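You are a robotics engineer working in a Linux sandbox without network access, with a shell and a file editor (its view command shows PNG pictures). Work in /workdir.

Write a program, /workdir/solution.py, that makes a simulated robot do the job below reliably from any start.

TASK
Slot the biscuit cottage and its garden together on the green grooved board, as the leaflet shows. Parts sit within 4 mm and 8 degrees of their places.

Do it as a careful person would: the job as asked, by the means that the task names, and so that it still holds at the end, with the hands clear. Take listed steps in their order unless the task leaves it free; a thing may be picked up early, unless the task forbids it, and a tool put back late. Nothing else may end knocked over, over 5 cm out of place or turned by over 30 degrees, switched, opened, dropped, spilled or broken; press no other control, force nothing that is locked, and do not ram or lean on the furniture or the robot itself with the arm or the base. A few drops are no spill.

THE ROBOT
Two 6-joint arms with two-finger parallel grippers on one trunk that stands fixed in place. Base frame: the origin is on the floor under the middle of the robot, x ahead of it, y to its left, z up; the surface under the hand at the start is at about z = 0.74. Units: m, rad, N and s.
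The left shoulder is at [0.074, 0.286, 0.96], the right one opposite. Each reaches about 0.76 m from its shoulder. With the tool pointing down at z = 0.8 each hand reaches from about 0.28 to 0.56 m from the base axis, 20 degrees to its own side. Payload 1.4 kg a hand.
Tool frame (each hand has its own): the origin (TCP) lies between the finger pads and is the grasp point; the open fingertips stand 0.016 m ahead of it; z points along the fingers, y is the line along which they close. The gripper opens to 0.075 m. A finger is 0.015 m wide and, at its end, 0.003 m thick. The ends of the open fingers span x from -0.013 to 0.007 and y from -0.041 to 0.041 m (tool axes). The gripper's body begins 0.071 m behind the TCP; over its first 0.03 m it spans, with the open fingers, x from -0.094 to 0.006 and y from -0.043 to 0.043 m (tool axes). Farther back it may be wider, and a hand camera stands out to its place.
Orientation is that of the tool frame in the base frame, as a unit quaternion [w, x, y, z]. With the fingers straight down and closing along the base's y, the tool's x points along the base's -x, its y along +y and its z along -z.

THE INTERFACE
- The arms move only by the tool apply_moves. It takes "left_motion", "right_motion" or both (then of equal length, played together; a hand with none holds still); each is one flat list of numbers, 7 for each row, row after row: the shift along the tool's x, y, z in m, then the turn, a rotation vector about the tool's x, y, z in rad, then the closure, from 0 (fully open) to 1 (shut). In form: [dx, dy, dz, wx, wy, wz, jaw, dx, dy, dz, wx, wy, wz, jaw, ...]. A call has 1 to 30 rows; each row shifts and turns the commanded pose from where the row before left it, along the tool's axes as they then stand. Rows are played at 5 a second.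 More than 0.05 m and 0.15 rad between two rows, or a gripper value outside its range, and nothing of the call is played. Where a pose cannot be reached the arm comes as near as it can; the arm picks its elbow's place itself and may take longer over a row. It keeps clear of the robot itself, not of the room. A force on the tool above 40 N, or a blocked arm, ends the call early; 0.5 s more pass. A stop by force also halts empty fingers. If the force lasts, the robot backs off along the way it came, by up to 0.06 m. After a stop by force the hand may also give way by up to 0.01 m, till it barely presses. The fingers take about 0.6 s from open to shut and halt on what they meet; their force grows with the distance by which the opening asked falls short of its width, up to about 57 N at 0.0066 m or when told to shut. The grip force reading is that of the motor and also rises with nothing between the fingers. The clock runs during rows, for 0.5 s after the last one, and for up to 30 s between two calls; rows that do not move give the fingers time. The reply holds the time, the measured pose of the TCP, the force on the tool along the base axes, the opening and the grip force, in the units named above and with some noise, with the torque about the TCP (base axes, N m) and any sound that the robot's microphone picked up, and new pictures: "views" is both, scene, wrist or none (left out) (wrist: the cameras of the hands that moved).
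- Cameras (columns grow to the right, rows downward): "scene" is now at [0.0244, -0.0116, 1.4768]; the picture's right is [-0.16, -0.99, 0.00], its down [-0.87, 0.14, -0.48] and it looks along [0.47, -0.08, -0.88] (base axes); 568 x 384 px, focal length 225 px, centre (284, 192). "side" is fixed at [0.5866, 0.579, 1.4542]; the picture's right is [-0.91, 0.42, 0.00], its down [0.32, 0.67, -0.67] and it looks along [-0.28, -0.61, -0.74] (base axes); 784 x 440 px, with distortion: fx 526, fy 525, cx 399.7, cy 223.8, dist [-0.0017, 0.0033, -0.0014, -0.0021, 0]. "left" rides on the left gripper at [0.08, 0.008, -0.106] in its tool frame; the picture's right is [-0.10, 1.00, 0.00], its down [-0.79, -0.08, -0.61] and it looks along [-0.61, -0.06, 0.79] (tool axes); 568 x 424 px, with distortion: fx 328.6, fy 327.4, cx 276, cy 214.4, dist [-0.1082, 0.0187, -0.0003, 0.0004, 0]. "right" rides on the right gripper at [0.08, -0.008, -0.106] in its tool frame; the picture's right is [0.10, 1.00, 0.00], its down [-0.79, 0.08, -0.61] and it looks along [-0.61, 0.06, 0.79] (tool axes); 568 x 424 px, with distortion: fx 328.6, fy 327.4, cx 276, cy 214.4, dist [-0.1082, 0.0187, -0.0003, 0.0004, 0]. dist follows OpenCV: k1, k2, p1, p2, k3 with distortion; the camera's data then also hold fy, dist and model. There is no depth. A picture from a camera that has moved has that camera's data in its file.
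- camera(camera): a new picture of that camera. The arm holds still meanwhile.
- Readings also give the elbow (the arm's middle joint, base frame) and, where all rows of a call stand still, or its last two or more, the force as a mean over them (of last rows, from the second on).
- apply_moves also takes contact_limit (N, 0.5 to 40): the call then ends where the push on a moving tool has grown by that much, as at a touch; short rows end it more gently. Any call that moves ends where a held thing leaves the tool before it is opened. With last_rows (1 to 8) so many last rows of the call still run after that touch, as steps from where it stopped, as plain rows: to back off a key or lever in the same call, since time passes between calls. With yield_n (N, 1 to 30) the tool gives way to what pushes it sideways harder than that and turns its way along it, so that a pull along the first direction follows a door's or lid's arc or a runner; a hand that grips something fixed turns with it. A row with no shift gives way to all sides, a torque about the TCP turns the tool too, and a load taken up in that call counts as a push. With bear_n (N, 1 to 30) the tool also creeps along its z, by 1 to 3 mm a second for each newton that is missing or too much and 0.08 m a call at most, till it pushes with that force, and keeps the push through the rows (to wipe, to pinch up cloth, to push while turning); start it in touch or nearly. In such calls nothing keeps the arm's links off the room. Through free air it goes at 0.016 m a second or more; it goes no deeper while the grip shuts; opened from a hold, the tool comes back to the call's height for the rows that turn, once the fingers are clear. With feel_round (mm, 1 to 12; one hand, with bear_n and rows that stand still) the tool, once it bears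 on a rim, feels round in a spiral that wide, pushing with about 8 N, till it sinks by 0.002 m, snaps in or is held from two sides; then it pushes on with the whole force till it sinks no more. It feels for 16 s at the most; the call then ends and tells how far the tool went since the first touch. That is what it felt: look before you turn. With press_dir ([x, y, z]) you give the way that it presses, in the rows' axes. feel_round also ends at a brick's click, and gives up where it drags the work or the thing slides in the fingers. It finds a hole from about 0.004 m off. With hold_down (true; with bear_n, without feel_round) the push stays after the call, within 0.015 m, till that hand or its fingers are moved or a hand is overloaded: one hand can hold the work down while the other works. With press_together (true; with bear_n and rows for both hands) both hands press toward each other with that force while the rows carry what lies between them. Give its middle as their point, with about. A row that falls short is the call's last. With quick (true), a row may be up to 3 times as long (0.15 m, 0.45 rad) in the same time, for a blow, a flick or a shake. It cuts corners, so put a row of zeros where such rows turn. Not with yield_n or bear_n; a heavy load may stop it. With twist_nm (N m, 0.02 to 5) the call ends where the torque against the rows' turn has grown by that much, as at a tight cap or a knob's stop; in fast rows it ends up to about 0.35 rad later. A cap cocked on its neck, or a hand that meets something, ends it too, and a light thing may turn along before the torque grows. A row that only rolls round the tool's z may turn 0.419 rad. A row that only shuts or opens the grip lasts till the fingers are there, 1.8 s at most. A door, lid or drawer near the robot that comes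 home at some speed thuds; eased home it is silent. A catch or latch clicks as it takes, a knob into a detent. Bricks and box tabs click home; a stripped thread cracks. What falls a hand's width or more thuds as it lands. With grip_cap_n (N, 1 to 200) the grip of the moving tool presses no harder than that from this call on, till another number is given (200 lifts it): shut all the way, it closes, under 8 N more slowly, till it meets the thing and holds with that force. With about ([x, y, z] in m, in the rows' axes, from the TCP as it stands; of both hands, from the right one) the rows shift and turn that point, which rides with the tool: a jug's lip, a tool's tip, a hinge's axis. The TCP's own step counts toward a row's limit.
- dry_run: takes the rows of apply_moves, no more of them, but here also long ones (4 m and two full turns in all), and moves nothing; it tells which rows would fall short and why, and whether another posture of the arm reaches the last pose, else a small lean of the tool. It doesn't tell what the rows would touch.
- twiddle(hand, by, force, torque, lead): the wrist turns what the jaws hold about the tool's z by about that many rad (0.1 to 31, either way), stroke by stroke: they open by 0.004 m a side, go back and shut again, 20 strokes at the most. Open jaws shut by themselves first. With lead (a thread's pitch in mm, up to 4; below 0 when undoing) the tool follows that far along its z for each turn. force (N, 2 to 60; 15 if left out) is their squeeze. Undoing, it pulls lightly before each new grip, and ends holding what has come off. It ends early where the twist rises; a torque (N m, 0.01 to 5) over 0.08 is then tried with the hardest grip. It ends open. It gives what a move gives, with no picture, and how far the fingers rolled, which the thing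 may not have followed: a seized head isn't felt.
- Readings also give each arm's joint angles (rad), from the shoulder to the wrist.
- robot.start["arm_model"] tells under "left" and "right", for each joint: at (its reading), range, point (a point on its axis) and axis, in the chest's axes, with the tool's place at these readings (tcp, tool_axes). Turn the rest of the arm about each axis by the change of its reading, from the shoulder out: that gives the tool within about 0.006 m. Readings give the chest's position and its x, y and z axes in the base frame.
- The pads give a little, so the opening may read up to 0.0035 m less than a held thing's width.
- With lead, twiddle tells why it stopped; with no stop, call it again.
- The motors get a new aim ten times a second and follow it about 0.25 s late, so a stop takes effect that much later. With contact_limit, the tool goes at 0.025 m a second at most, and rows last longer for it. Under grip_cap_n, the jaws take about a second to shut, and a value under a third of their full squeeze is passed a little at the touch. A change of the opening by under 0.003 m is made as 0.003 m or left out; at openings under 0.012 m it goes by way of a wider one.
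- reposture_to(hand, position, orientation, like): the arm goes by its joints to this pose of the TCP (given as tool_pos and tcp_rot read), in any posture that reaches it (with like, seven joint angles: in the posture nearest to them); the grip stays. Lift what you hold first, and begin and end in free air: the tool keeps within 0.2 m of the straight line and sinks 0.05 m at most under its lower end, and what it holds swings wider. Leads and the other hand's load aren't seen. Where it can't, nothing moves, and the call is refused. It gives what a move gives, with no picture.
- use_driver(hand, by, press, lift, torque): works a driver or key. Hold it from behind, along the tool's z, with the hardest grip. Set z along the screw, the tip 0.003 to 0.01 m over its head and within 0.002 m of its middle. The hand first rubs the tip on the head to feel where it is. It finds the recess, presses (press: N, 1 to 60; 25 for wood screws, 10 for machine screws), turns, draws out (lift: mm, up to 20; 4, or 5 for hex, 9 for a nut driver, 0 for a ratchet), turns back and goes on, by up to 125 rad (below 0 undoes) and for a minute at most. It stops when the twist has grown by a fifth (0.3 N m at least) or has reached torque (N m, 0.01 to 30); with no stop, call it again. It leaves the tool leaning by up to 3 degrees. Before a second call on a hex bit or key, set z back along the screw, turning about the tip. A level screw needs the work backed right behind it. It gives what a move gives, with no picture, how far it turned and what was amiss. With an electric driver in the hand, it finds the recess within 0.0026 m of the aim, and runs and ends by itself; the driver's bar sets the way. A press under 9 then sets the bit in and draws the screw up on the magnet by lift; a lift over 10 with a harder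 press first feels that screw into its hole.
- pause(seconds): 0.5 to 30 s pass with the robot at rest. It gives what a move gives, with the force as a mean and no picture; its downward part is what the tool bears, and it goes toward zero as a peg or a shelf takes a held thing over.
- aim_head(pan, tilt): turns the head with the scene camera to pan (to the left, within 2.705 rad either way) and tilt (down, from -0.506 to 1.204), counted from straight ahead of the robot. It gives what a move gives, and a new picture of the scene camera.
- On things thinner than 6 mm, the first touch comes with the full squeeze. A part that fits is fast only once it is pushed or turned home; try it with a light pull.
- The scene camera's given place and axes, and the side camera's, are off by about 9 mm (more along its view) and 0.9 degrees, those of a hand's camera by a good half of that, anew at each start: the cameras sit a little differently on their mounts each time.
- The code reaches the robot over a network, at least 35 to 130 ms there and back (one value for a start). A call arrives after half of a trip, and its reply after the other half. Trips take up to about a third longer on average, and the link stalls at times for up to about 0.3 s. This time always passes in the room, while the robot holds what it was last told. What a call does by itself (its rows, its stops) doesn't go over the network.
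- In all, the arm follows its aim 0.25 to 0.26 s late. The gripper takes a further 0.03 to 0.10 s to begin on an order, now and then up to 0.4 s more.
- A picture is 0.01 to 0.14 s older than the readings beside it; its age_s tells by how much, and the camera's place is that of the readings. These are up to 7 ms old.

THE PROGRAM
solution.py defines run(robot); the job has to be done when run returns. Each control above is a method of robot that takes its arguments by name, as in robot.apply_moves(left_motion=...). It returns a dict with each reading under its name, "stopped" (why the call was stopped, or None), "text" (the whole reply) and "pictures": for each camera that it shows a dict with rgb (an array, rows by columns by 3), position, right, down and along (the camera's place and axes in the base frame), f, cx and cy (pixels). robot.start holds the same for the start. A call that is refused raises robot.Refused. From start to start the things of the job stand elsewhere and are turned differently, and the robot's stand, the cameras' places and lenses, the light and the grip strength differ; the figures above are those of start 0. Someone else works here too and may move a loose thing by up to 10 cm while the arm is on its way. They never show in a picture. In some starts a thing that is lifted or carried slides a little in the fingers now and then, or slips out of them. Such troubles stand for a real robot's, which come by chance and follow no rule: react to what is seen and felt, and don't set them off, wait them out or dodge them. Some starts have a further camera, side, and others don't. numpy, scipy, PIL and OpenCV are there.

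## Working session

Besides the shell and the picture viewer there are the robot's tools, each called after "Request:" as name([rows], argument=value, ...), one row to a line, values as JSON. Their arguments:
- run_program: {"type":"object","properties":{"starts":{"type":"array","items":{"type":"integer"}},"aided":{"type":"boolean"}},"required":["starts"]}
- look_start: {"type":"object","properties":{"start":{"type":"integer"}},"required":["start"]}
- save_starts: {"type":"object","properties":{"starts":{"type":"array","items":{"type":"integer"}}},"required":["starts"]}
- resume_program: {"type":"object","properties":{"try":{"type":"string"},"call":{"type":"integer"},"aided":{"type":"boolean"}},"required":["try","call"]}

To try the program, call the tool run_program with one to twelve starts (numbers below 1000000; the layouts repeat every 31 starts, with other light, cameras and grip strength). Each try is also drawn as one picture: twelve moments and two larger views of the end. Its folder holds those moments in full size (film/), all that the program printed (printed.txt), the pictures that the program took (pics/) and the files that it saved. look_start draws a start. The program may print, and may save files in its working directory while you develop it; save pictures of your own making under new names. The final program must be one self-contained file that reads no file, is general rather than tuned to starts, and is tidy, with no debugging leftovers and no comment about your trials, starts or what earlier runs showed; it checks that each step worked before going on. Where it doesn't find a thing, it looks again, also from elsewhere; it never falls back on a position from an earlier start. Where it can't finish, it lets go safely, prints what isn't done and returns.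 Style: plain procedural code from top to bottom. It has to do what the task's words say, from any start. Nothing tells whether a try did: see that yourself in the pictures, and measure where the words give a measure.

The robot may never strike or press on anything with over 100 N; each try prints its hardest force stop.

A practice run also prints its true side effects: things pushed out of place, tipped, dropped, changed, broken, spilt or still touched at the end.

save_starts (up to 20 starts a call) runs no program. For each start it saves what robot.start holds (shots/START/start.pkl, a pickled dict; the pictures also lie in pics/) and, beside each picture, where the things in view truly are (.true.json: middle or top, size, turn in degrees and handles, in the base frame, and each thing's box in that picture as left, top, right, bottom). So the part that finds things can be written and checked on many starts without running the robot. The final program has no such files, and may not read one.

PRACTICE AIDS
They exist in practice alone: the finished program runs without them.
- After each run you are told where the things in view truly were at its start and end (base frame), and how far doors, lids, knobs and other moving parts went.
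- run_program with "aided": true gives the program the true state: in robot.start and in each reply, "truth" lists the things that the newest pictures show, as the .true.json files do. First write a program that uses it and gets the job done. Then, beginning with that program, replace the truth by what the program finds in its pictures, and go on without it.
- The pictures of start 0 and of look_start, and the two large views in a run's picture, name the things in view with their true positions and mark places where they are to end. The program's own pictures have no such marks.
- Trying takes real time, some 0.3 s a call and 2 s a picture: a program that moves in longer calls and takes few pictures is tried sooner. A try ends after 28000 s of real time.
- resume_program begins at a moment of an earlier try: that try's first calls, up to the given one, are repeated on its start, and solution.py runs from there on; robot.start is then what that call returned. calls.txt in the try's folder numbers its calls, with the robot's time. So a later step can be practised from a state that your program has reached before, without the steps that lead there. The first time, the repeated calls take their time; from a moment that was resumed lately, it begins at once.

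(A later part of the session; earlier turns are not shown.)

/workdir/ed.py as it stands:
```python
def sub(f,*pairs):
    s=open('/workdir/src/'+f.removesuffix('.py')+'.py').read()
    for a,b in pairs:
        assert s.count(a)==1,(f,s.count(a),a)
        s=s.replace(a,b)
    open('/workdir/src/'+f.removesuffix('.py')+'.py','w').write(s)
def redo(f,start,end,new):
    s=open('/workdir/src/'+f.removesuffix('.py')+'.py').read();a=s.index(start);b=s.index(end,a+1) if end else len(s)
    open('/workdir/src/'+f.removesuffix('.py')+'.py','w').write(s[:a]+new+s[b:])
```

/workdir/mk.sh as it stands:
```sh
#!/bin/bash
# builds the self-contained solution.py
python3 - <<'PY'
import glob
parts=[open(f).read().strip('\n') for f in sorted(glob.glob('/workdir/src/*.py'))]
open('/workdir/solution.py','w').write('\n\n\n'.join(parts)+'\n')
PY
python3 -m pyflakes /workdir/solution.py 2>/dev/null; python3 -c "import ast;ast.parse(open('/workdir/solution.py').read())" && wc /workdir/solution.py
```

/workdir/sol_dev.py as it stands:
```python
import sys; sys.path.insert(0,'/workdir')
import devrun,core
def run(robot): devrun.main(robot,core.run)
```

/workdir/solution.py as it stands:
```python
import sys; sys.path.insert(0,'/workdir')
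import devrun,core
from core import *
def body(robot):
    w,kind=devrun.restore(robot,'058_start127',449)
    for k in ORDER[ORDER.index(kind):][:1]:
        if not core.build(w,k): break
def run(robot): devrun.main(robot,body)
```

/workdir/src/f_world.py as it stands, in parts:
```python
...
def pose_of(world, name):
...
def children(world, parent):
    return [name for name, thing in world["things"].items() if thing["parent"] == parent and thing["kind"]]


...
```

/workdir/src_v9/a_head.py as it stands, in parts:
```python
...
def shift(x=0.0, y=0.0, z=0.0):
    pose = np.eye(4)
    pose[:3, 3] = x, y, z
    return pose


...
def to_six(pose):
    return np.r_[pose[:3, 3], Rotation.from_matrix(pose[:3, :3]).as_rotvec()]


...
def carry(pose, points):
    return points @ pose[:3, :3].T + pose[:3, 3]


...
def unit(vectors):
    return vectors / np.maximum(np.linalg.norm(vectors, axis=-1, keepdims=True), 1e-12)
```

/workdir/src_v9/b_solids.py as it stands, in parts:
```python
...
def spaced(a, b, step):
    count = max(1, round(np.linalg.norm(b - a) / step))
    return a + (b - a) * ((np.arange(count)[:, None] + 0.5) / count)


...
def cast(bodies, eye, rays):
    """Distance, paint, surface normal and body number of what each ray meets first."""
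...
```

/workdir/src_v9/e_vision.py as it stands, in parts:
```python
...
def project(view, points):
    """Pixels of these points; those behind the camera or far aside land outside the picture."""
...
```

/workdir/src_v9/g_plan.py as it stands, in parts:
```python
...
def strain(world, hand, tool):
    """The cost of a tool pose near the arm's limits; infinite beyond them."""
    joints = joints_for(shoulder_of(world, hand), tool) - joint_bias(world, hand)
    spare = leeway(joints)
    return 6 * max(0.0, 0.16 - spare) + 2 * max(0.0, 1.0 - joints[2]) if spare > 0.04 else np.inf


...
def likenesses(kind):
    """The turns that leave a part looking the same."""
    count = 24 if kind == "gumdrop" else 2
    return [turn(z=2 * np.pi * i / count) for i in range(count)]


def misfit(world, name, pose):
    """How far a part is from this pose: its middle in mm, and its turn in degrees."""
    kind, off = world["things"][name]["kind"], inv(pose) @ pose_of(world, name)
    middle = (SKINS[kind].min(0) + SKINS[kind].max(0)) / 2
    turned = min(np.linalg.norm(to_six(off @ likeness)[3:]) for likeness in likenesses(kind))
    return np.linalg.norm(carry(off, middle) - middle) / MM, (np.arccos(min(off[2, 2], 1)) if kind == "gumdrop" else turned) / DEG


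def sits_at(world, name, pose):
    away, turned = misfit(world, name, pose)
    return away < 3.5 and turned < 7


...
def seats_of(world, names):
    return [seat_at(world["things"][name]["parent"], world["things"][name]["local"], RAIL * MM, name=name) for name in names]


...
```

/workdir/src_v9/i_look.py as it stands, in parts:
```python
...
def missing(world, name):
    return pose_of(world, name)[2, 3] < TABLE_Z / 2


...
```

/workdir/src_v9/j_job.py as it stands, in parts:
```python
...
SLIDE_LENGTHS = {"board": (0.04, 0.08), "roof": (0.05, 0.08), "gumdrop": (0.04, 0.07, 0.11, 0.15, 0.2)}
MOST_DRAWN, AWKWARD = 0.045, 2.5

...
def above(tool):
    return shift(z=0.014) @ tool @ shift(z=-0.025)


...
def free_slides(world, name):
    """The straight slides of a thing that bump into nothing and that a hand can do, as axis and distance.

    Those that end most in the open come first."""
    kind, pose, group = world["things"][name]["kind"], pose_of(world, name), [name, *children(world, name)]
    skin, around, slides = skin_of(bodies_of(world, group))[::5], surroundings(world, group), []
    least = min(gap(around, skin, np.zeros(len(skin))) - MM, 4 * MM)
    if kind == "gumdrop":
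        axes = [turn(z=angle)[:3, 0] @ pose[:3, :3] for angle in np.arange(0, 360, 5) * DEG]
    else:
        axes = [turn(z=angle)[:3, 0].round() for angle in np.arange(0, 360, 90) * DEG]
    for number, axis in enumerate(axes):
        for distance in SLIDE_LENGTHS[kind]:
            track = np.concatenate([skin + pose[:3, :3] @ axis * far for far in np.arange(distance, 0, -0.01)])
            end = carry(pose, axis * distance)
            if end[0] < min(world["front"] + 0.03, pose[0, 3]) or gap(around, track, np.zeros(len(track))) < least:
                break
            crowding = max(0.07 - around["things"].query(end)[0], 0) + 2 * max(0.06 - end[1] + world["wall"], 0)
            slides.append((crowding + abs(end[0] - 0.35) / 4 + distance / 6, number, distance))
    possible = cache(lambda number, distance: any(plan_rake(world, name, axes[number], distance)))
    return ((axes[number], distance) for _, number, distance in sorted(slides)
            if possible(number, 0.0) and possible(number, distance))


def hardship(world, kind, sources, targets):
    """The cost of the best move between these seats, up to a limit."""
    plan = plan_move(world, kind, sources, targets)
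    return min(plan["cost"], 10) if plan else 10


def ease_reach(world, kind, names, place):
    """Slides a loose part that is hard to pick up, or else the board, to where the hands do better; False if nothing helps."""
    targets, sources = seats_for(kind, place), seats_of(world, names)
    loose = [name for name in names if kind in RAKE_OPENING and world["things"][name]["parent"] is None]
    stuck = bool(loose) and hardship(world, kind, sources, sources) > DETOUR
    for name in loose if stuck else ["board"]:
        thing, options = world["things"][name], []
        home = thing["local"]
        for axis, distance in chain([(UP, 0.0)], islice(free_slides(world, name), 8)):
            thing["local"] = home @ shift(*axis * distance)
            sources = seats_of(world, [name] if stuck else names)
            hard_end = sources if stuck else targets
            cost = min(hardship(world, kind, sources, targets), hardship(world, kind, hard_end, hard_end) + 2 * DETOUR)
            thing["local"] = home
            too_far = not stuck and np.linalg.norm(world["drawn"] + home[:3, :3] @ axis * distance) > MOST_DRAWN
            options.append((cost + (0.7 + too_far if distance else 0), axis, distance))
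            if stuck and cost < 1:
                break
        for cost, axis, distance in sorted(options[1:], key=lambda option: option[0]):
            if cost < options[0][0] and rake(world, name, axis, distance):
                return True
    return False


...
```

```bash
cd /workdir && cat > t2.py <<'E'
from ed import *
sub('j_job',('MOST_DRAWN, AWKWARD = 0.045, 2.5','MOST_DRAWN, AWKWARD, HOPELESS = 0.045, 2.5, 10'),
('return min(plan["cost"], 10) if plan else 10','return min(plan["cost"], HOPELESS) if plan else HOPELESS'),
('''    stuck = bool(loose) and hardship(world, kind, sources, sources) > DETOUR
    for name in loose if stuck else ["board"]:
''','''    picking = hardship(world, kind, sources, sources) if loose else 0
    stuck = bool(picking > DETOUR)
    for name in loose * stuck + ["board"] * (not stuck or picking == HOPELESS):
'''),
('seats_of(world, [name] if stuck else names)','seats_of(world, [name] if name in loose else names)'),
('too_far = not stuck and np.linalg','too_far = name == "board" and np.linalg'))
E
python3 t2.py; timeout 500 python3 fakerun.py 3 5 3; cat src/a_head.py src/b_solids.py src/c_shapes.py
```

```text
3 0.36  -13 MOVED gumdrop 2 [ 212 -345]|MOVED gumdrop 1 [ 392 -407]|rake roof 2 80|Traceback (most recent call last):
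  File "/workdir/fakerun.py", line 62, in one
    if not build(w,kind):
           ~~~~~^^^^^^^^
  File "/workdir/src/k_run.py", line 26, in build
    if max(costs) > AWKWARD and not fallen and ease_reach(world, kind, names, places[np.argmax(costs)]):
                                               ~~~~~~~~~~^^^^^^^^^^^^^^^^^^^^^^^^^^^^^^^^^^^^^^^^^^^^^^
  File "/workdir/src/j_job.py", line 381, in ease_reach
    for name in loose * stuck + ["board"] * (not stuck or picking == HOPELESS):
                                ~~~~~~~~~~^~~~~~~~~~~~~~~~~~~~~~~~~~~~~~~~~~~~
TypeError: can't multiply sequence by non-int of type 'numpy.bool'
 52s
5 0.37  -86 MOVED board [414 -11]|MOVED gumdrop 1 [545 -66]|rake roof 2 80|rake board 40 155s
"""Slots the biscuit cottage and its garden together on the grooved board."""
from functools import cache
from itertools import chain, islice, product

import cv2
import numpy as np
from scipy.spatial import ConvexHull, cKDTree
from scipy.spatial.transform import Rotation

MM = 0.001
DEG = np.pi / 180
TABLE_Z = 0.74
HANDS = ("left", "right")


# ---------------------------------------------------------------- poses (4 x 4)

def shift(x=0.0, y=0.0, z=0.0):
    pose = np.eye(4)
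    pose[:3, 3] = x, y, z
    return pose


def turn(x=0.0, y=0.0, z=0.0):
    pose = np.eye(4)
    pose[:3, :3] = cv2.Rodrigues(np.array([x, y, z], float))[0]
    return pose


def from_six(six):
    return shift(*six[:3]) @ turn(*six[3:])


def to_six(pose):
    return np.r_[pose[:3, 3], Rotation.from_matrix(pose[:3, :3]).as_rotvec()]


def inv(pose):
    back = np.eye(4)
    back[:3, :3] = pose[:3, :3].T
    back[:3, 3] = -pose[:3, :3].T @ pose[:3, 3]
    return back


def carry(pose, points):
    return points @ pose[:3, :3].T + pose[:3, 3]


def adjoint(pose):
    """Takes a small motion (shift, turn) from the pose's own axes to the outer ones."""
    matrix = np.kron(np.eye(2), pose[:3, :3])
    matrix[:3, 3:] = np.cross(pose[:3, 3], pose[:3, :3].T).T
    return matrix


def unit(vectors):
    return vectors / np.maximum(np.linalg.norm(vectors, axis=-1, keepdims=True), 1e-12)


# ---------------------------------------------------------------- solids

PAINTS = {
    "mat": (215, 210, 200), "rack": (205, 204, 200), "lawn": (140, 185, 115),
    "rail": (165, 215, 135), "pond": (65, 175, 170), "path": (230, 212, 175),
    "biscuit": (170, 105, 55), "leaf": (115, 160, 60), "fir": (45, 105, 60),
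    "red": (190, 45, 45), "yellow": (205, 175, 55), "pink": (228, 140, 155),
    "finger": (55, 55, 55),
}
PAINT = {name: i for i, name in enumerate(PAINTS)}
RGB = np.array(list(PAINTS.values()), float)
UPRIGHT = turn(x=90 * DEG)


def rectangle(x, y, length, width):
    return np.array([(-1, -1), (1, -1), (1, 1), (-1, 1)]) * (length / 2, width / 2) + (x, y)


def ellipse(x, y, a, b, count=36):
    angle = np.arange(count) * 2 * np.pi / count
    return np.c_[x + a * np.cos(angle), y + b * np.sin(angle)]


def mirrored(half):
    """The whole outline from its right half, listed from the foot to the top."""
    half = np.array(half, float)
    return np.r_[half, half[half[:, 0] > 0][::-1] * (-1, 1)]


def spaced(a, b, step):
    count = max(1, round(np.linalg.norm(b - a) / step))
    return a + (b - a) * ((np.arange(count)[:, None] + 0.5) / count)


def within_outline(a, b, uv):
    u, v = uv[:, :1], uv[:, 1:2]
    slope = (b[:, 0] - a[:, 0]) / (b[:, 1] - a[:, 1] + 1e-15)
    crossed = ((a[:, 1] > v) != (b[:, 1] > v)) & (u < a[:, 0] + (v - a[:, 1]) * slope)
    return crossed.sum(1) % 2 == 1


def prism(loops, low, high, face, side, frame=np.eye(4), step=3.0):
    """An outline (anticlockwise, then holes clockwise; mm) drawn out from low to high.

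    Its edge points are what pictures are matched with; its skin is what the hands keep clear of."""
    loops = [np.array(loop, float) * MM for loop in loops]
    low, high, step = low * MM, high * MM, step * MM
    a = np.concatenate(loops)
    b = np.concatenate([np.roll(loop, -1, 0) for loop in loops])
    way = unit(b - a)
    before = unit(a - np.concatenate([np.roll(loop, 1, 0) for loop in loops]))
    levels = (low, high) if high - low > MM else (high,)
    lines = [(np.r_[p, z], np.r_[q, z]) for p, q in zip(a, b) for z in levels]
    lines += [(np.r_[p, low], np.r_[p, high]) for p in a[(way * before).sum(1) < 0.85] if len(levels) == 2]
    runs = [spaced(p, q, step) for p, q in lines]
    tangents = np.concatenate([np.tile(unit(q - p), (len(run), 1)) for run, (p, q) in zip(runs, lines)])
    points = np.concatenate(runs)
    grid = np.mgrid[a[:, 0].min():a[:, 0].max():0.004, a[:, 1].min():a[:, 1].max():0.004].reshape(2, -1).T
    grid = grid[within_outline(a, b, grid)]
    skin = np.concatenate([points] + [np.c_[grid, np.full(len(grid), z)] for z in levels])
    return {"frame": frame, "a": a, "b": b, "out": np.c_[way[:, 1], -way[:, 0]],
            "box": np.array([np.r_[a.min(0), low], np.r_[a.max(0), high]]),
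            "face": PAINT[face], "side": PAINT[side], "skin": carry(frame, skin),
            "points": carry(frame, points), "tangents": tangents @ frame[:3, :3].T, "normals": 0 * points}


def lump(corners, paint, step):
    """The convex body round these corners (mm), with a skin of points this far apart."""
    corners = np.array(corners, float) * MM
    hull = ConvexHull(corners)
    skin = np.concatenate([spaced(p, c, step * MM / 2) for a, b, c in corners[hull.simplices]
                           for p in spaced(a, b, step * MM / 2)])
    skin = np.r_[corners, skin]
    skin = skin[np.unique(np.round(skin / (step * MM)), axis=0, return_index=True)[1]]
    none = np.zeros((0, 3))
    return {"frame": np.eye(4), "planes": np.unique(hull.equations.round(7), axis=0), "face": PAINT[paint],
            "box": np.array([corners.min(0), corners.max(0)]), "skin": skin, "pad": (0.6 * step - 1.8) * MM,
            "points": none, "tangents": none, "normals": none}


def dome(profile, paint):
    """A round body from its (radius, height) profile; its outline in a picture depends on the view."""
    solid = lump([(x, y, z) for radius, z in profile for x, y in ellipse(0, 0, radius, radius, 20)], paint, 4)
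    ring = ellipse(0, 0, 1, 1, 30)
    points = [np.c_[ring * profile[0, 0], np.zeros(len(ring))]]
    tangents, normals = [np.c_[ring[:, ::-1] * (-1, 1), np.zeros(len(ring))]], [0 * points[0]]
    for a, b in zip(profile, profile[1:]):
        up, out = unit(b - a) * (-1, 1)
        for radius, z in spaced(a, b, 2.5):
            points.append(np.c_[ring * radius, np.full(len(ring), z)])
            normals.append(np.c_[ring * out, np.full(len(ring), up)])
            tangents.append(0 * points[0])
    return dict(solid, points=np.concatenate(points) * MM, tangents=np.concatenate(tangents),
                normals=np.concatenate(normals))


def hit_prism(solid, eye, rays):
    a, b, out = solid["a"], solid["b"], solid["out"]
    low, high = solid["box"][:, 2]
    front = ((eye[:2] - a) * out).sum(1)
    rate = rays[:, :2] @ out.T
    far = -front / np.minimum(rate, -1e-12)
    along = ((eye[:2] - a) * (b - a)).sum(1) + far * (rays[:, :2] @ (b - a).T)
    level = eye[2] + far * rays[:, 2:]
    met = (front > 0) & (along >= 0) & (along <= ((b - a) ** 2).sum(1)) & (level >= low) & (level <= high)
    far = np.where(met & (rate < 0), far, np.inf)
    normal = np.c_[out[far.argmin(1)], np.zeros(len(rays))]
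    far = far.min(1)
    paint = np.full(len(rays), solid["side"])
    if not low <= eye[2] <= high:
        cap = (np.clip(eye[2], low, high) - eye[2]) / rays[:, 2]
        met = (cap > 0) & within_outline(a, b, eye[:2] + cap[:, None] * rays[:, :2])
        far[met], paint[met], normal[met] = cap[met], solid["face"], (0, 0, np.sign(eye[2] - high))
    return far, paint, normal


def hit_lump(solid, eye, rays):
    planes = solid["planes"]
    rate = rays @ planes[:, :3].T + 1e-15
    far = -(planes[:, :3] @ eye + planes[:, 3]) / rate
    enter = np.where(rate < 0, far, -np.inf)
    leave = np.where(rate > 0, far, np.inf).min(1)
    far = np.where((enter.max(1) < leave) & (leave > 0), enter.max(1), np.inf)
    return far, np.full(len(rays), solid["face"]), planes[enter.argmax(1), :3]


def cast(bodies, eye, rays):
    """Distance, paint, surface normal and body number of what each ray meets first."""
    far = np.where(rays[:, 2] < 0, (TABLE_Z - 0.01 - eye[2]) / np.minimum(rays[:, 2], -1e-9), 9.0)
    paint = np.full(len(rays), PAINT["mat"])
    normal = np.tile((0.0, 0.0, 1.0), (len(rays), 1))
    owner = np.full(len(rays), -1)
    for number, body in enumerate(bodies):
        for solid in body["solids"]:
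            frame = body["pose"] @ solid["frame"]
            start = carry(inv(frame), eye)
            to_middle = frame[:3, :3] @ (solid["box"].mean(0) - start)
            radius = np.linalg.norm(solid["box"][1] - solid["box"][0]) / 2
            near = np.flatnonzero(to_middle @ to_middle - (rays @ to_middle) ** 2 < radius ** 2)
            local = rays[near] @ frame[:3, :3] + 1e-15
            slabs = (solid["box"][:, None] + [[[-1e-6]], [[1e-6]]] - start) / local
            inside = slabs.min(0).max(1) < slabs.max(0).min(1)
            if inside.any():
                near = near[inside]
                t, p, n = (hit_lump if "planes" in solid else hit_prism)(solid, start, local[inside])
                first = t < far[near]
                near = near[first]
                far[near], paint[near], owner[near] = t[first], p[first], number
                normal[near] = n[first] @ frame[:3, :3].T
    return far, paint, normal, owner


# ---------------------------------------------------------------- the kit (mm)
# A standing biscuit has x along it, y through it and z up from the middle of its foot.

LAWN_TOP, RACK_TOP, RAIL = 5, 8, 9
SLOPE = np.arctan2(38, 56)
SLOPE_FRAME = shift(z=100 * MM) @ turn(y=SLOPE) @ shift(x=42.5 * MM)
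TAB = carry(SLOPE_FRAME, np.array([(7, 0, 0), (7, 0, 9), (4, 0, 13), (-4, 0, 13), (-7, 0, 9), (-7, 0, 0)]) * MM)
TIERS = [(34, 0), (34, 10), (36, 18), (23, 36), (29, 36), (17, 58), (21.5, 58)]
HALF_OUTLINES = {
    "wall": [(54, 0), (54, 60), (41.6, 60), (39.6, 57), (39.6, 30.5), (30.4, 30.5), (30.4, 57), (28.4, 60)],
    "gable": [(27, 0), (27, 11), (31.4, 17), (31.4, 31), (40.6, 31), (40.6, 17), (45, 11), (45, 0), (56, 0), (56, 62),
              *(TAB[:, ::2] / MM), (3.8, 97.4), (3.8, 115.5), (2.3, 118)],
    "cleft tree": TIERS + [(13, 72), (6.6, 72), (4.6, 69), (4.6, 38)],
    "pointed tree": [(4.6, 39), (4.6, 17), (9, 11), (9, 0)] + TIERS + [(0, 90)],
    "toadstool": [(11, 0), (11, 10), (9, 24), (22, 24), (20.3, 33.2), (15.6, 41), (8.4, 46.2), (0, 48)],
    "frog": [(22, 0), (22, 11), (27, 19.5), (19, 26.5), (21, 38.5), (18.5, 50), (14, 54), (8.5, 53.5), (4, 48.5),
             (0, 47.5)],
    "gate": [(22, 0), (22, 30), (20.3, 36.1), (15.6, 41.3), (8.4, 44.8), (0, 46)],
    "fence": [(34, 0), (34, 30), (25.5, 38), (17, 30), (8.5, 38), (0, 30)],
}
GUMDROP = np.array([(12.2, 0), (12.1, 5), (11.7, 10), (10.5, 14.5), (8.7, 18.5), (5, 21.2), (1, 22)])
ICING = {"cleft tree": "leaf", "pointed tree": "fir", "toadstool": "red", "frog": "leaf", "gate": "yellow"}
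GROOVE_LENGTH = {"wall": 115.1, "gable": 119.2, "cleft tree": 75.2, "pointed tree": 75.2, "toadstool": 29.2,
                 "frog": 51.3, "gate": 51.3, "fence": 75.2}

# Kind, x, y and heading in degrees of each groove.
BOARD_GROOVES = [("cleft tree", 82, 55.5, 0), ("wall", -81, 35.5, 90), ("wall", -9, 35.5, 90),
                 ("toadstool", -85, -52.5, 0), ("frog", 62, -34.5, 0), ("gate", 0, -91.5, 0),
                 ("fence", -132, -39.5, 90), ("fence", 132, -39.5, 90), ("fence", -72, -91.5, 0), ("fence", 72, -91.5, 0)]
RACK_GROOVES = {
    "house rack": [("wall", 0, -63, 0), ("wall", 0, -21, 0), ("gable", 0, 21, 0), ("gable", 0, 63, 0)],
    "garden rack": [("fence", -46, -90, 0), ("fence", 46, -90, 0), ("fence", -46, -45, 0), ("fence", 46, -45, 0),
                    ("gate", -46, 0, 0), ("toadstool", 46, 0, 0), ("frog", -46, 45, 0), ("cleft tree", 46, 45, 0),
                    ("pointed tree", -46, 90, 0)],
}
PLATES = ("board", *RACK_GROOVES)
PATH = [(-54, -5.5), (-45.7, -43.6), (-14.2, -65.1), (-8.6, -95), (9.9, -93), (2.3, -54.6), (-30, -32.6), (-36.6, -1.7)]


def spot(x, y, z, heading):
    return shift(x * MM, y * MM, z * MM) @ turn(z=heading * DEG)


def grooved_plate(length, width, top, grooves, paint, rail_paint):
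    return [prism([rectangle(0, 0, length, width)], 0, top, paint, paint, step=4)] + [
        prism([rectangle(0, 0, GROOVE_LENGTH[kind], 14.7)], 0, RAIL, rail_paint, paint, spot(x, y, top, heading), 4)
        for kind, x, y, heading in grooves]


SHAPES = {kind: [prism([mirrored(half)], -4, 4, ICING.get(kind, "biscuit"), "biscuit", UPRIGHT, 2.5)]
          for kind, half in HALF_OUTLINES.items()}
SHAPES["roof"] = [prism([rectangle(0, 0, 112, 58), rectangle(-35, 0, 10, 15.6)[::-1], rectangle(35, 0, 10, 15.6)[::-1]],
                        0, 8, "pink", "biscuit")]
SHAPES["gumdrop"] = [dome(GUMDROP, "red")]
SHAPES["house rack"] = grooved_plate(132, 160, RACK_TOP, RACK_GROOVES["house rack"], "rack", "rack")
SHAPES["garden rack"] = grooved_plate(182, 216, RACK_TOP, RACK_GROOVES["garden rack"], "rack", "rack")
SHAPES["board"] = grooved_plate(290, 215, LAWN_TOP, BOARD_GROOVES, "lawn", "rail") + [
    prism([ellipse(65.4, -43.5, 42.2, 33.5, 60)], LAWN_TOP, LAWN_TOP + 0.05, "pond", "pond"),
    prism([PATH], LAWN_TOP, LAWN_TOP + 0.05, "path", "path")]
SKINS = {kind: np.concatenate([solid["skin"] for solid in solids]) for kind, solids in SHAPES.items()}

# Where the parts belong in the board's frame, and the order of the leaflet's steps.
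HOUSE = spot(-45, 35.5, LAWN_TOP, 0)
PLACES = {kind: [spot(x, y, LAWN_TOP, heading) for k, x, y, heading in BOARD_GROOVES if k == kind]
          for kind, *_ in BOARD_GROOVES}
PLACES["pointed tree"] = [PLACES["cleft tree"][0] @ turn(z=90 * DEG)]
PLACES["gable"] = [HOUSE @ shift(y=y * MM) for y in (-35, 35)]
PLACES["roof"] = [HOUSE @ turn(z=side) @ SLOPE_FRAME @ turn(z=90 * DEG) for side in (0, np.pi)]
PLACES["gumdrop"] = [gable @ shift(z=108.5 * MM) for gable in PLACES["gable"]]
COVERED = ("cleft tree", "wall", "gable")
ORDER = ["cleft tree", "wall", "pointed tree", "gable", "roof", "toadstool", "frog", "gumdrop", "gate", "fence"]
```

```bash
cd /workdir && cat src/d_arm.py src/e_vision.py
```

```text
# ---------------------------------------------------------------- the arms' geometry

SHOULDER = {"left": shift(0.06, 0.3, 0.96), "right": shift(0.06, -0.3, 0.96)}
UPPER, FORE, KINK, WRIST, HAND, CRANK, OUTSET = 0.264, 0.2522, 0.2402, 0.074, 0.1663, 0.044, 0.02
JOINT_AXES = (2, 1, 1, 1, 2, 2)
JOINT_LOW = np.array([-2.5, -1.536, 0.45, -1.536, -1.536, -2.059])
JOINT_HIGH = np.array([2.5, 2.059, 3.054, 1.536, 1.536, 2.059])
DOWN = turn(y=np.pi)
FULL_OPENING, FINGERTIP = 0.075, 0.015


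def box_corners(xs, ys, zs):
    return [(x, y, z) for x in xs for y in ys for z in zs]


def finger(side):
    """One finger, from its inner face outward; each section is (z, x of its back, thickness)."""
    sections = [[(x, side * y, z) for x in (back, 6) for y in (0, thickness)]
                for z, back, thickness in ((15, -7, 3), (-15, -33, 9), (-37, -57, 18), (-53, -96, 28), (-72, -96, 28))]
    return [lump(sections[0] + sections[1], "finger", 3), lump(sections[1] + sections[2], "finger", 6),
            lump(sections[2] + sections[3] + sections[4], "finger", 10)]


FINGERS = {side: finger(side) for side in (-1, 1)}
PALM = [lump(box_corners((-96, 6), (-45, 45), (-100, -62)), "finger", 12),
        lump([(x, y, z) for x, y in ellipse(-44, 0, 33, 33, 8) for z in (-100, -205)], "finger", 16)]
HAND_CAMERA = [lump([(x, y, z) for x, z in ellipse(87, -115, 16, 16, 8) for y in (-19, 19)], "finger", 8),
               lump(box_corners((-10, 75), (-12, 12), (-122, -108)), "finger", 12)]
LINKS = {1: [lump(box_corners((-34, 34), (-34, 34), (20, 230)), "finger", 40)],
         2: [lump(box_corners((-42, 60), (-40, 40), (-42, 96)), "finger", 34),
             lump(box_corners((60, 245), (-34, 34), (24, 96)), "finger", 34)],
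         3: [lump(box_corners((-35, 110), (-36, 36), (-40, 75)), "finger", 24)]}


def joints_for(shoulder, tool):
    """The six joint angles (elbow up) for this tool pose; a pose out of reach gives a straight elbow."""
    x_axis, z_axis = tool[:3, 0], tool[:3, 2]
    wrist = tool[:3, 3] - CRANK * x_axis - HAND * z_axis - shoulder[:3, 3]
    pan = np.arctan2(wrist[1], wrist[0])
    outward, aside = np.array([np.cos(pan), np.sin(pan), 0]), np.array([-np.sin(pan), np.cos(pan), 0])
    pitch = np.arctan2(-z_axis[2], z_axis @ outward)
    out = np.hypot(wrist[0], wrist[1]) - OUTSET - WRIST * np.cos(pitch)
    up = wrist[2] + WRIST * np.sin(pitch)
    span = np.hypot(out, up)
    lift = np.arctan2(out, up) - np.arccos(min((UPPER ** 2 + span ** 2 - FORE ** 2) / (2 * UPPER * span), 1))
    elbow = KINK + np.arccos(np.clip((span ** 2 - UPPER ** 2 - FORE ** 2) / (2 * UPPER * FORE), -1, 1))
    x_unrolled = -np.sin(pitch) * outward - (0, 0, np.cos(pitch))
    y_unrolled = z_axis[[1, 2, 0]] * x_unrolled[[2, 0, 1]] - z_axis[[2, 0, 1]] * x_unrolled[[1, 2, 0]]
    roll = np.arctan2(y_unrolled @ x_axis, x_unrolled @ x_axis)
    yaw = np.arcsin(np.clip(z_axis @ aside, -1, 1))
    return np.array([pan, lift, elbow, pitch - lift - elbow + np.pi / 2, yaw, roll])


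def leeway(joints):
    """How far the joints stay from the ends of their ranges (rad)."""
    return min((joints - JOINT_LOW).min(), (JOINT_HIGH - joints).min())


def links_at(shoulder, joints):
    """The frames of the six joints, and last the tool's."""
    pan, lift, elbow, pitch, yaw, roll = joints
    frames = [shoulder @ turn(z=pan)]
    for step in (shift(x=OUTSET) @ turn(y=lift),
                 shift(z=UPPER) @ turn(y=elbow - np.pi / 2),
                 shift(x=FORE * np.cos(KINK), z=FORE * np.sin(KINK)) @ turn(y=pitch),
                 shift(x=WRIST) @ turn(z=yaw),
                 turn(y=np.pi / 2) @ turn(z=roll),
                 shift(x=CRANK, z=HAND)):
        frames.append(frames[-1] @ step)
    return frames


def arm_bodies(shoulder, joints, opening):
    """The two fingers, palm, camera, upper arm, forearm and wrist as bodies."""
    links = links_at(shoulder, joints)
    return ([{"pose": links[-1] @ shift(y=side * opening / 2), "solids": FINGERS[side]} for side in (-1, 1)]
            + [{"pose": links[-1], "solids": solids} for solids in (PALM, HAND_CAMERA)]
            + [{"pose": links[number], "solids": solids} for number, solids in LINKS.items()])


def skin_of(bodies):
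    return np.concatenate([carry(body["pose"], solid["skin"]) for body in bodies for solid in body["solids"]])


# ---------------------------------------------------------------- fitting shapes to pictures

LOG_AXES = np.array([[1 / 3, 1, 0.5], [1 / 3, -1, 0.5], [1 / 3, 0, -1]])


def tones(rgb):
    """Log brightness and two log colour ratios; a colour cast only adds to them."""
    return np.log(np.asarray(rgb, np.float32) + 8) @ LOG_AXES.astype(np.float32)


def camera_pose(picture):
    pose = shift(*picture["position"])
    pose[:3, :3] = Rotation.from_matrix(np.c_[picture["right"], picture["down"], picture["along"]]).as_matrix()
    return pose


def make_view(picture):
    rgb = cv2.GaussianBlur(picture["rgb"].astype(np.float32), (0, 0), 0.6)
    return {"pose": camera_pose(picture), "rgb": rgb, "tones": tones(rgb),
            "focal": np.array([picture["f"], picture.get("fy", picture["f"])]),
            "centre": np.array([picture["cx"], picture["cy"]]) - 0.5,
            "dist": np.array(picture.get("dist", np.zeros(5)), float)}


def project(view, points):
    """Pixels of these points; those behind the camera or far aside land outside the picture."""
    local = carry(inv(view["pose"]), points)
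    x, y = np.clip(local[:, :2] / np.maximum(local[:, 2:], 1e-6), -2, 2).T
    k1, k2, p1, p2, k3 = view["dist"]
    r2 = x * x + y * y
    gain = 1 + r2 * (k1 + r2 * (k2 + r2 * k3))
    bent = np.c_[x * gain + 2 * p1 * x * y + p2 * (r2 + 2 * x * x),
                 y * gain + 2 * p2 * x * y + p1 * (r2 + 2 * y * y)]
    return np.where(local[:, 2:] > 0.01, bent * view["focal"] + view["centre"], -1e4)


def rays_through(view, pixels):
    flat = (np.asarray(pixels, float) - view["centre"]) / view["focal"]
    flat = cv2.undistortPoints(flat.reshape(-1, 1, 2), np.eye(3), view["dist"])[:, 0]
    return unit(np.c_[flat, np.ones(len(flat))]) @ view["pose"][:3, :3].T


def in_picture(view, pixels, border):
    size = view["rgb"].shape[1::-1]
    return ((pixels > border) & (pixels < np.array(size) - 1 - border)).all(-1)


def sample(image, pixels):
    pixels = pixels.astype(np.float32)
    return cv2.remap(image, pixels[..., 0], pixels[..., 1], cv2.INTER_LINEAR, borderMode=cv2.BORDER_REPLICATE)


def visible_edges(view, movers, others, coarse=False):
    """Points on the movers' edges that the camera can see, with the change of tone across each."""
    solids = [(body["pose"], solid) for body in movers for solid in body["solids"]]
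    points = np.concatenate([carry(pose, solid["points"]) for pose, solid in solids])
    tangents, normals = (np.concatenate([solid[key] @ pose[:3, :3].T for pose, solid in solids])
                         for key in ("tangents", "normals"))
    eye, bodies = view["pose"][:3, 3], movers + others
    sight = unit(points - eye)
    tangents = tangents + np.cross(normals, sight)
    index = np.flatnonzero(in_picture(view, project(view, points), 3) & (np.abs((normals * sight).sum(1)) < 0.11))
    reach = np.linalg.norm(points[index] - eye, axis=1)
    index = index[cast(bodies, eye, sight[index])[0] > reach - 0.3 * MM]
    if len(index) == 0:
        return None
    points, tangents = points[index], tangents[index]
    pixels = project(view, points)
    run = project(view, points + tangents * MM) - pixels
    across = unit(run)[:, ::-1] * (1, -1)
    _, paint, normal, _ = cast(bodies, eye, rays_through(view, np.r_[pixels - 1.3 * across, pixels + 1.3 * across]))
    shade = 0.62 + 0.38 * normal[:, 2:]
    before, after = np.split(tones(RGB[paint] * np.maximum(shade, 0.45)), 2)
    step = after - before
    slant = np.linalg.norm(np.cross(tangents, sight[index]), axis=1)
    contrast = np.linalg.norm(step[:, 1:], axis=1) - 0.08 if coarse else np.linalg.norm(step, axis=1)
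    keep = (contrast > 0.12) & (slant > 0.12)
    if keep.sum() < 6:
        return None
    blur = np.hypot(1, 0.4 * MM * view["focal"][0] / np.linalg.norm(points - eye, axis=1))
    return {"points": points[keep], "across": across[keep], "step": step[keep], "blur": blur[keep],
            "weight": np.clip(np.linalg.norm(run[keep], axis=1) / 1.5, 0.15, 1)}


def edge_response(view, edges, pixels, coarse):
    """How well the picture shows each edge (first axis) at these pixels: about 1 for a clean match.

    A coarse search goes mostly by colour, which shadows and parallel creases do not imitate."""
    scale = np.array([0.15 if coarse else 0.67, 1, 1], np.float32)
    across = edges["across"][:, None] * (2.0 if coarse else 1.3)
    seen = (sample(view["tones"], pixels + across) - sample(view["tones"], pixels - across)) * scale
    step = edges["step"] * scale
    match = (seen * step[:, None]).sum(2) / np.maximum((step * step).sum(1), 0.03)[:, None]
    alike = (unit(seen) * unit(step)[:, None]).sum(2)
    return np.maximum(match, 0) * np.maximum(alike, 0) ** (4 if coarse else 2)


def best_slide(view, edges, span):
    """The shift in the picture (pixels) under which most edges match."""
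    edges = {key: value[::len(value) // 500 + 1] for key, value in edges.items()}
    line = np.arange(-span, span + 0.1, 1.5)
    slides = np.stack(np.meshgrid(line, line), -1).reshape(-1, 2)
    match = np.minimum(edge_response(view, edges, project(view, edges["points"])[:, None] + slides, True), 0.6)
    score = (edges["weight"] @ match).reshape(len(line), -1)
    score = cv2.GaussianBlur(score, (0, 0), 0.8).ravel() * (1 - 0.15 * (slides ** 2).sum(1) / span ** 2)
    return slides[score.argmax()]


def find_edges(view, edges, pixels, span):
    """The pixel of each edge in the picture, sought across it, and how clearly it shows."""
    offsets = np.arange(-span - 0.5, span + 0.6, 0.5)
    across = edges["across"][:, None]
    line = pixels[:, None] + offsets[:, None] * across
    match = edge_response(view, edges, line, span > 5) * in_picture(view, line, 2)
    peak = (match >= np.roll(match, 1, 1)) & (match >= np.roll(match, -1, 1))
    peak[:, [0, -1]] = False
    merit = peak * np.sqrt(np.minimum(match, 1.0)) * np.exp(-0.5 * (offsets / span) ** 2)
    rows, best = np.arange(len(line)), merit.argmax(1)
    clear = np.clip((match[rows, best] * peak[rows, best] - 0.12) / 0.35, 0, 1)
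    near = np.arange(-1.5, 1.6, 0.25)
    line = line[rows, best][:, None] + near[:, None] * across
    slope = sample(view["rgb"], line + 0.6 * across) - sample(view["rgb"], line - 0.6 * across)
    slope = np.maximum((slope * unit(slope[:, 4:9].sum(1))[:, None]).sum(2), 0)
    top = np.maximum(slope - 0.7 * slope.max(1, keepdims=True), 0) + 1e-9
    return (line * top[..., None]).sum(1) / top.sum(1)[:, None], clear


def pixel_rates(view, points, across, frame):
    """How far each edge point moves across its edge (pixels) as its body moves in this frame."""
    pixels = project(view, points)
    pull = np.stack([((project(view, points + d) - pixels) * across).sum(1) for d in np.eye(3) * 1e-5], 1) / 1e-5
    return np.c_[pull, np.cross(points - frame[:3, 3], pull)] @ np.kron(np.eye(2), frame[:3, :3])


def fit(view, movers, others, frame, prior):
    """The small motion, in frame, that brings the movers onto the picture.

    prior is the covariance of that motion. Returns it with the covariance that is left, the share
    of the edges that then match and their number; None where the movers are out of sight."""
    edges = visible_edges(view, movers, others)
    if edges is None:
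        return None
    rates = pixel_rates(view, edges["points"], edges["across"], frame)
    doubt = 3 * np.sqrt(np.percentile(((rates @ prior) * rates).sum(1), 80))
    spans = [span for span in (30, 20, 12, 8, 4) if span < 1.5 * doubt] + [3, 2.5]
    stiffness, six = np.linalg.inv(prior), np.zeros(6)
    for span in [None] * int(doubt > 10) + spans:
        motion = frame @ from_six(six) @ inv(frame)
        moved = [dict(body, pose=motion @ body["pose"]) for body in movers]
        edges = visible_edges(view, moved, others, span is None or span > 5) or visible_edges(view, moved, others)
        if edges is None:
            return None
        pixels = project(view, edges["points"])
        if span is None:
            found, clear, width = pixels + best_slide(view, edges, min(doubt, 48)), np.full(len(pixels), 0.1), 50
        else:
            (found, clear), width = find_edges(view, edges, pixels, span), np.maximum(span / 2, edges["blur"])
        home = carry(inv(motion), edges["points"])
        for _ in range(4):
            points = carry(frame @ from_six(six) @ inv(frame), home)
            miss = ((found - project(view, points)) * edges["across"]).sum(1)
            rates = pixel_rates(view, points, edges["across"], frame @ from_six(six))
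            weight = edges["weight"] * clear / (edges["blur"] * (1 + (miss / width) ** 2)) ** 2
            normal = rates.T @ (rates * weight[:, None]) + stiffness
            six = six + np.linalg.solve(normal, rates.T @ (weight * miss) - stiffness @ six)
    share = edges["weight"] @ ((np.abs(miss) < 1.05 * edges["blur"]) * (clear > 0.2)) / edges["weight"].sum()
    return {"six": six, "cov": np.linalg.inv(normal), "share": share, "count": edges["weight"].sum()}
```

```bash
cd /workdir && cat > t2.py <<'E'
from ed import *
sub('j_job',('''    stuck = bool(picking > DETOUR)
    for name in loose * stuck + ["board"] * (not stuck or picking == HOPELESS):
''','''    stuck = picking > DETOUR
    for name in [*loose, "board"] if picking == HOPELESS else loose if stuck else ["board"]:
'''))
sub('j_job',('''            track = np.concatenate([skin + pose[:3, :3] @ axis * far for far in np.arange(distance, 0, -0.01)])''','''            swept = np.concatenate([skin + pose[:3, :3] @ axis * far for far in np.arange(distance, 0, -0.01)])'''),
('gap(around, track, np.zeros(len(track)))','gap(around, swept, np.zeros(len(swept)))'))
sub('e_vision',('''    reach = np.linalg.norm(points[index] - eye, axis=1)
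    index = index[cast(bodies, eye, sight[index])[0] > reach - 0.3 * MM]''','''    away = np.linalg.norm(points[index] - eye, axis=1)
    index = index[cast(bodies, eye, sight[index])[0] > away - 0.3 * MM]'''))
E
python3 t2.py; ./mk.sh; python3 - <<'E'
import ast,collections,builtins
src=open('/workdir/solution.py').read();T=ast.parse(src)
loads=collections.Counter(n.id for n in ast.walk(T) if isinstance(n,ast.Name) and isinstance(n.ctx,ast.Load))
tops=[]
for n in T.body:
    if isinstance(n,ast.FunctionDef): tops.append(n.name)
    elif isinstance(n,ast.Assign): tops+=[x.id for t in n.targets for x in ast.walk(t) if isinstance(x,ast.Name) and isinstance(x.ctx,ast.Store)]
    elif isinstance(n,(ast.Import,ast.ImportFrom)): tops+=[a.asname or a.name for a in n.names]
print('unused top',[t for t in tops if not loads[t]],'dups',[t for t,c in collections.Counter(tops).items() if c>1])
for f in T.body:
    if isinstance(f,ast.FunctionDef):
        st={n.id for n in ast.walk(f) if isinstance(n,ast.Name) and isinstance(n.ctx,ast.Store)}|{a.arg for n in ast.walk(f) if isinstance(n,ast.arguments) for a in n.args+([n.kwarg] if n.kwarg else [])}
        ld={n.id for n in ast.walk(f) if isinstance(n,ast.Name) and isinstance(n.ctx,ast.Load)}
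        u=st-ld-{'_'};und=ld-st-set(tops)-set(dir(builtins));sh=st&set(tops)
        if u or und or sh: print(f.name,'unused',u,'undefined',und,'shadows',sh)
print('longest',sorted(map(len,src.split('\n')))[-12:])
E
timeout 500 python3 fakerun.py 3 3 25
```

```text
  2155  14293 110003 /workdir/solution.py
unused top [] dups []
prism unused set() undefined set() shadows {'run'}
visible_edges unused set() undefined set() shadows {'run'}
run unused set() undefined {'refusal'} shadows set()
longest [127, 127, 128, 128, 129, 129, 129, 130, 130, 130, 132, 139]
25 0.44  178 MOVED board [ 387 -121]|MOVED gumdrop 2 [ 573 -458]|rake board 40|rake board 20 78s
3 0.36  -13 MOVED gumdrop 2 [ 212 -345]|MOVED gumdrop 1 [ 392 -407]|rake roof 2 80|rake gumdrop 1 110 136s
```

```bash
cd /workdir && awk 'length>125 {print FILENAME": "$0}' src/*.py | cut -c1-175
```

```text
src/g_plan.py:     """Boxes to keep out of: the table, the robot's plate and mast, the wall, and what may stand left of and behind the kit."""
src/g_plan.py:          [(0.15, left, 0), (2, 1, TABLE_Z + 0.02)], [(pose_of(world, "house rack")[0, 3] - 0.09, left + 0.025, 0), (2, 1, 0.9)]]
src/g_plan.py:         + [[(back + 0.4 * height, world["leaflet"], 0), (2, 1, TABLE_Z + height + 0.06)] for height in np.arange(0, 0.25, 0.03)])
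src/g_plan.py:             grips += [grip_at(spot(x, 0, 0.5 + z + 6.5 * dip, 0) @ tool @ shift(z=-FINGERTIP), 58, 2 * cost + abs(x) / 40 + z)
src/g_plan.py:         grips += [grip_at(spot(x, 0, 4, 0) @ turn(y=lean) @ DOWN @ shift(z=3.5 * MM - FINGERTIP), 58, 1 + abs(x) / 40, rough=True)
src/g_plan.py:         grips += [grip_at(rim @ turn(z=slant) @ turn(y=-90 * DEG) @ turn(z=roll) @ shift(z=-FINGERTIP), 8, 2.5, 6.5, True, skew)
src/g_plan.py:     return np.linalg.norm(carry(off, middle) - middle) / MM, (np.arccos(min(off[2, 2], 1)) if kind == "gumdrop" else turned) / DEG
src/h_move.py:     return min(cKDTree(skin_of(left)).query(skin_of(right), distance_upper_bound=0.1)[0].min() for left, right in (true, read))
src/i_look.py:     poses = [shift(*place) @ turn(*rotation) @ shift(*-middle) for place, rotation in zip(places, Rotation.from_matrix(turns).as_rotvec())]
src/j_job.py:     """Brings the held part to rest just above its seat, checking each step with the hand's camera; True if it is then in line."""
src/j_job.py:         if (share or 0) >= needed and (seat["parent"] is None or sits_at(world, name, pose_of(world, seat["parent"]) @ local)):
src/j_job.py:     """Carries the held part to a seat, feeds it in and, once it is seen to be down, lets go; False if it does not get so far."""
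src/j_job.py:                 yield shift(*point + 2.5 * MM * UP - RAKE_SLACK[kind] * axis - front) @ tool, cost + abs(point @ across) / 0.02
src/j_job.py:         options.append((cost + max(strain(world, hand, pose @ each) for each in (tool, stroke[0] @ tool, above(tool))), hand, tool))
src/j_job.py:     """Slides a loose part that is hard to pick up, or else the board, to where the hands do better; False if nothing helps."""
src/k_run.py:         if not places or any(children(world, hand) for hand in HANDS) or any(missing(world, name) for name in ["board", *names]):
```

```bash
cd /workdir && cat > t2.py <<'E'
from ed import *
sub('g_plan',
('"""Boxes to keep out of: the table, the robot\'s plate and mast, the wall, and what may stand left of and behind the kit."""',
 '"""Boxes to keep out of: the table, the robot, the wall, and what may stand left of and behind the kit."""'),
('''         [(0.15, left, 0), (2, 1, TABLE_Z + 0.02)], [(pose_of(world, "house rack")[0, 3] - 0.09, left + 0.025, 0), (2, 1, 0.9)]]
        + [[(back + 0.4 * height, world["leaflet"], 0), (2, 1, TABLE_Z + height + 0.06)] for height in np.arange(0, 0.25, 0.03)])
''','''         [(0.15, left, 0), (2, 1, TABLE_Z + 0.02)],
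         [(pose_of(world, "house rack")[0, 3] - 0.09, left + 0.025, 0), (2, 1, 0.9)]]
        + [[(back + 0.4 * height, world["leaflet"], 0), (2, 1, TABLE_Z + height + 0.06)]
           for height in np.arange(0, 0.25, 0.03)])
'''),
('''@ shift(z=-FINGERTIP), 58, 2 * cost + abs(x) / 40 + z)
''','''@ shift(z=-FINGERTIP),
                              58, 2 * cost + abs(x) / 40 + z)
'''),
('''@ shift(z=3.5 * MM - FINGERTIP), 58, 1 + abs(x) / 40, rough=True)
''','''@ shift(z=3.5 * MM - FINGERTIP),
                          58, 1 + abs(x) / 40, rough=True)
'''),
('''@ shift(z=-FINGERTIP), 8, 2.5, 6.5, True, skew)
''','''@ shift(z=-FINGERTIP),
                          8, 2.5, spare=6.5, rough=True, skew=skew)
'''),
('''    turned = min(np.linalg.norm(to_six(off @ likeness)[3:]) for likeness in likenesses(kind))
    return np.linalg.norm(carry(off, middle) - middle) / MM, (np.arccos(min(off[2, 2], 1)) if kind == "gumdrop" else turned) / DEG
''','''    if kind == "gumdrop":
        turned = np.arccos(np.clip(off[2, 2], -1, 1))
    else:
        turned = min(np.linalg.norm(to_six(off @ likeness)[3:]) for likeness in likenesses(kind))
    return np.linalg.norm(carry(off, middle) - middle) / MM, turned / DEG
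'''))
sub('h_move',('''distance_upper_bound=0.1)[0].min() for left, right in (true, read))''','''distance_upper_bound=0.1)[0].min()
               for left, right in (true, read))'''))
sub('i_look',('''shift(*-middle) for place, rotation in zip(''','''shift(*-middle)
             for place, rotation in zip('''))
sub('j_job',('"""Brings the held part to rest just above its seat, checking each step with the hand\'s camera; True if it is then in line."""',
 '"""Brings the held part to rest just above its seat, checking each step by camera; True if it is then in line."""'),
('''        if (share or 0) >= needed and (seat["parent"] is None or sits_at(world, name, pose_of(world, seat["parent"]) @ local)):
''','''        seated = seat["parent"] is None or sits_at(world, name, pose_of(world, seat["parent"]) @ local)
        if seated and (share or 0) >= needed:
'''),
('"""Carries the held part to a seat, feeds it in and, once it is seen to be down, lets go; False if it does not get so far."""',
 '"""Carries the held part to a seat, feeds it in and lets go once it is seen to be down; False if it never is."""'),
('''                yield shift(*point + 2.5 * MM * UP - RAKE_SLACK[kind] * axis - front) @ tool, cost + abs(point @ across) / 0.02
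''','''                behind = point + 2.5 * MM * UP - RAKE_SLACK[kind] * axis
                yield shift(*behind - front) @ tool, cost + abs(point @ across) / 0.02
'''),
('''        options.append((cost + max(strain(world, hand, pose @ each) for each in (tool, stroke[0] @ tool, above(tool))), hand, tool))
''','''        effort = max(strain(world, hand, pose @ each) for each in (tool, stroke[0] @ tool, above(tool)))
        options.append((cost + effort, hand, tool))
'''),
('"""Slides a loose part that is hard to pick up, or else the board, to where the hands do better; False if nothing helps."""',
 '"""Slides a part that is hard to pick up, or else the board, to where the hands do better; False if nothing helps."""'))
sub('k_run',('''        if not places or any(children(world, hand) for hand in HANDS) or any(missing(world, name) for name in ["board", *names]):
''','''        hands_full = any(children(world, hand) for hand in HANDS)
        if not places or hands_full or any(missing(world, name) for name in ["board", *names]):
'''))
sub('b_solids',('''    runs = [spaced(p, q, step) for p, q in lines]
    tangents = np.concatenate([np.tile(unit(q - p), (len(run), 1)) for run, (p, q) in zip(runs, lines)])
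    points = np.concatenate(runs)''','''    rows = [spaced(p, q, step) for p, q in lines]
    tangents = np.concatenate([np.tile(unit(q - p), (len(row), 1)) for row, (p, q) in zip(rows, lines)])
    points = np.concatenate(rows)'''))
sub('e_vision',('''    run = project(view, points + tangents * MM) - pixels
    across = unit(run)[:, ::-1] * (1, -1)''','''    along = project(view, points + tangents * MM) - pixels
    across = unit(along)[:, ::-1] * (1, -1)'''),('np.linalg.norm(run[keep], axis=1)','np.linalg.norm(along[keep], axis=1)'))
E
python3 t2.py && ./mk.sh && timeout 300 python3 fakerun.py 4 1 6 && cp -r src src_v10 && cp sol_dev.py solution.py
```

```text
  2169  14299 110254 /workdir/solution.py
6 0.39   95 MOVED gumdrop 1 [ 568 -120]|MOVED roof 1 [424 159] 39s
1 0.42    5 MOVED gumdrop 1 [ 239 -128]|MOVED gumdrop 2 [ 310 -331]|rake board 40 88s
```

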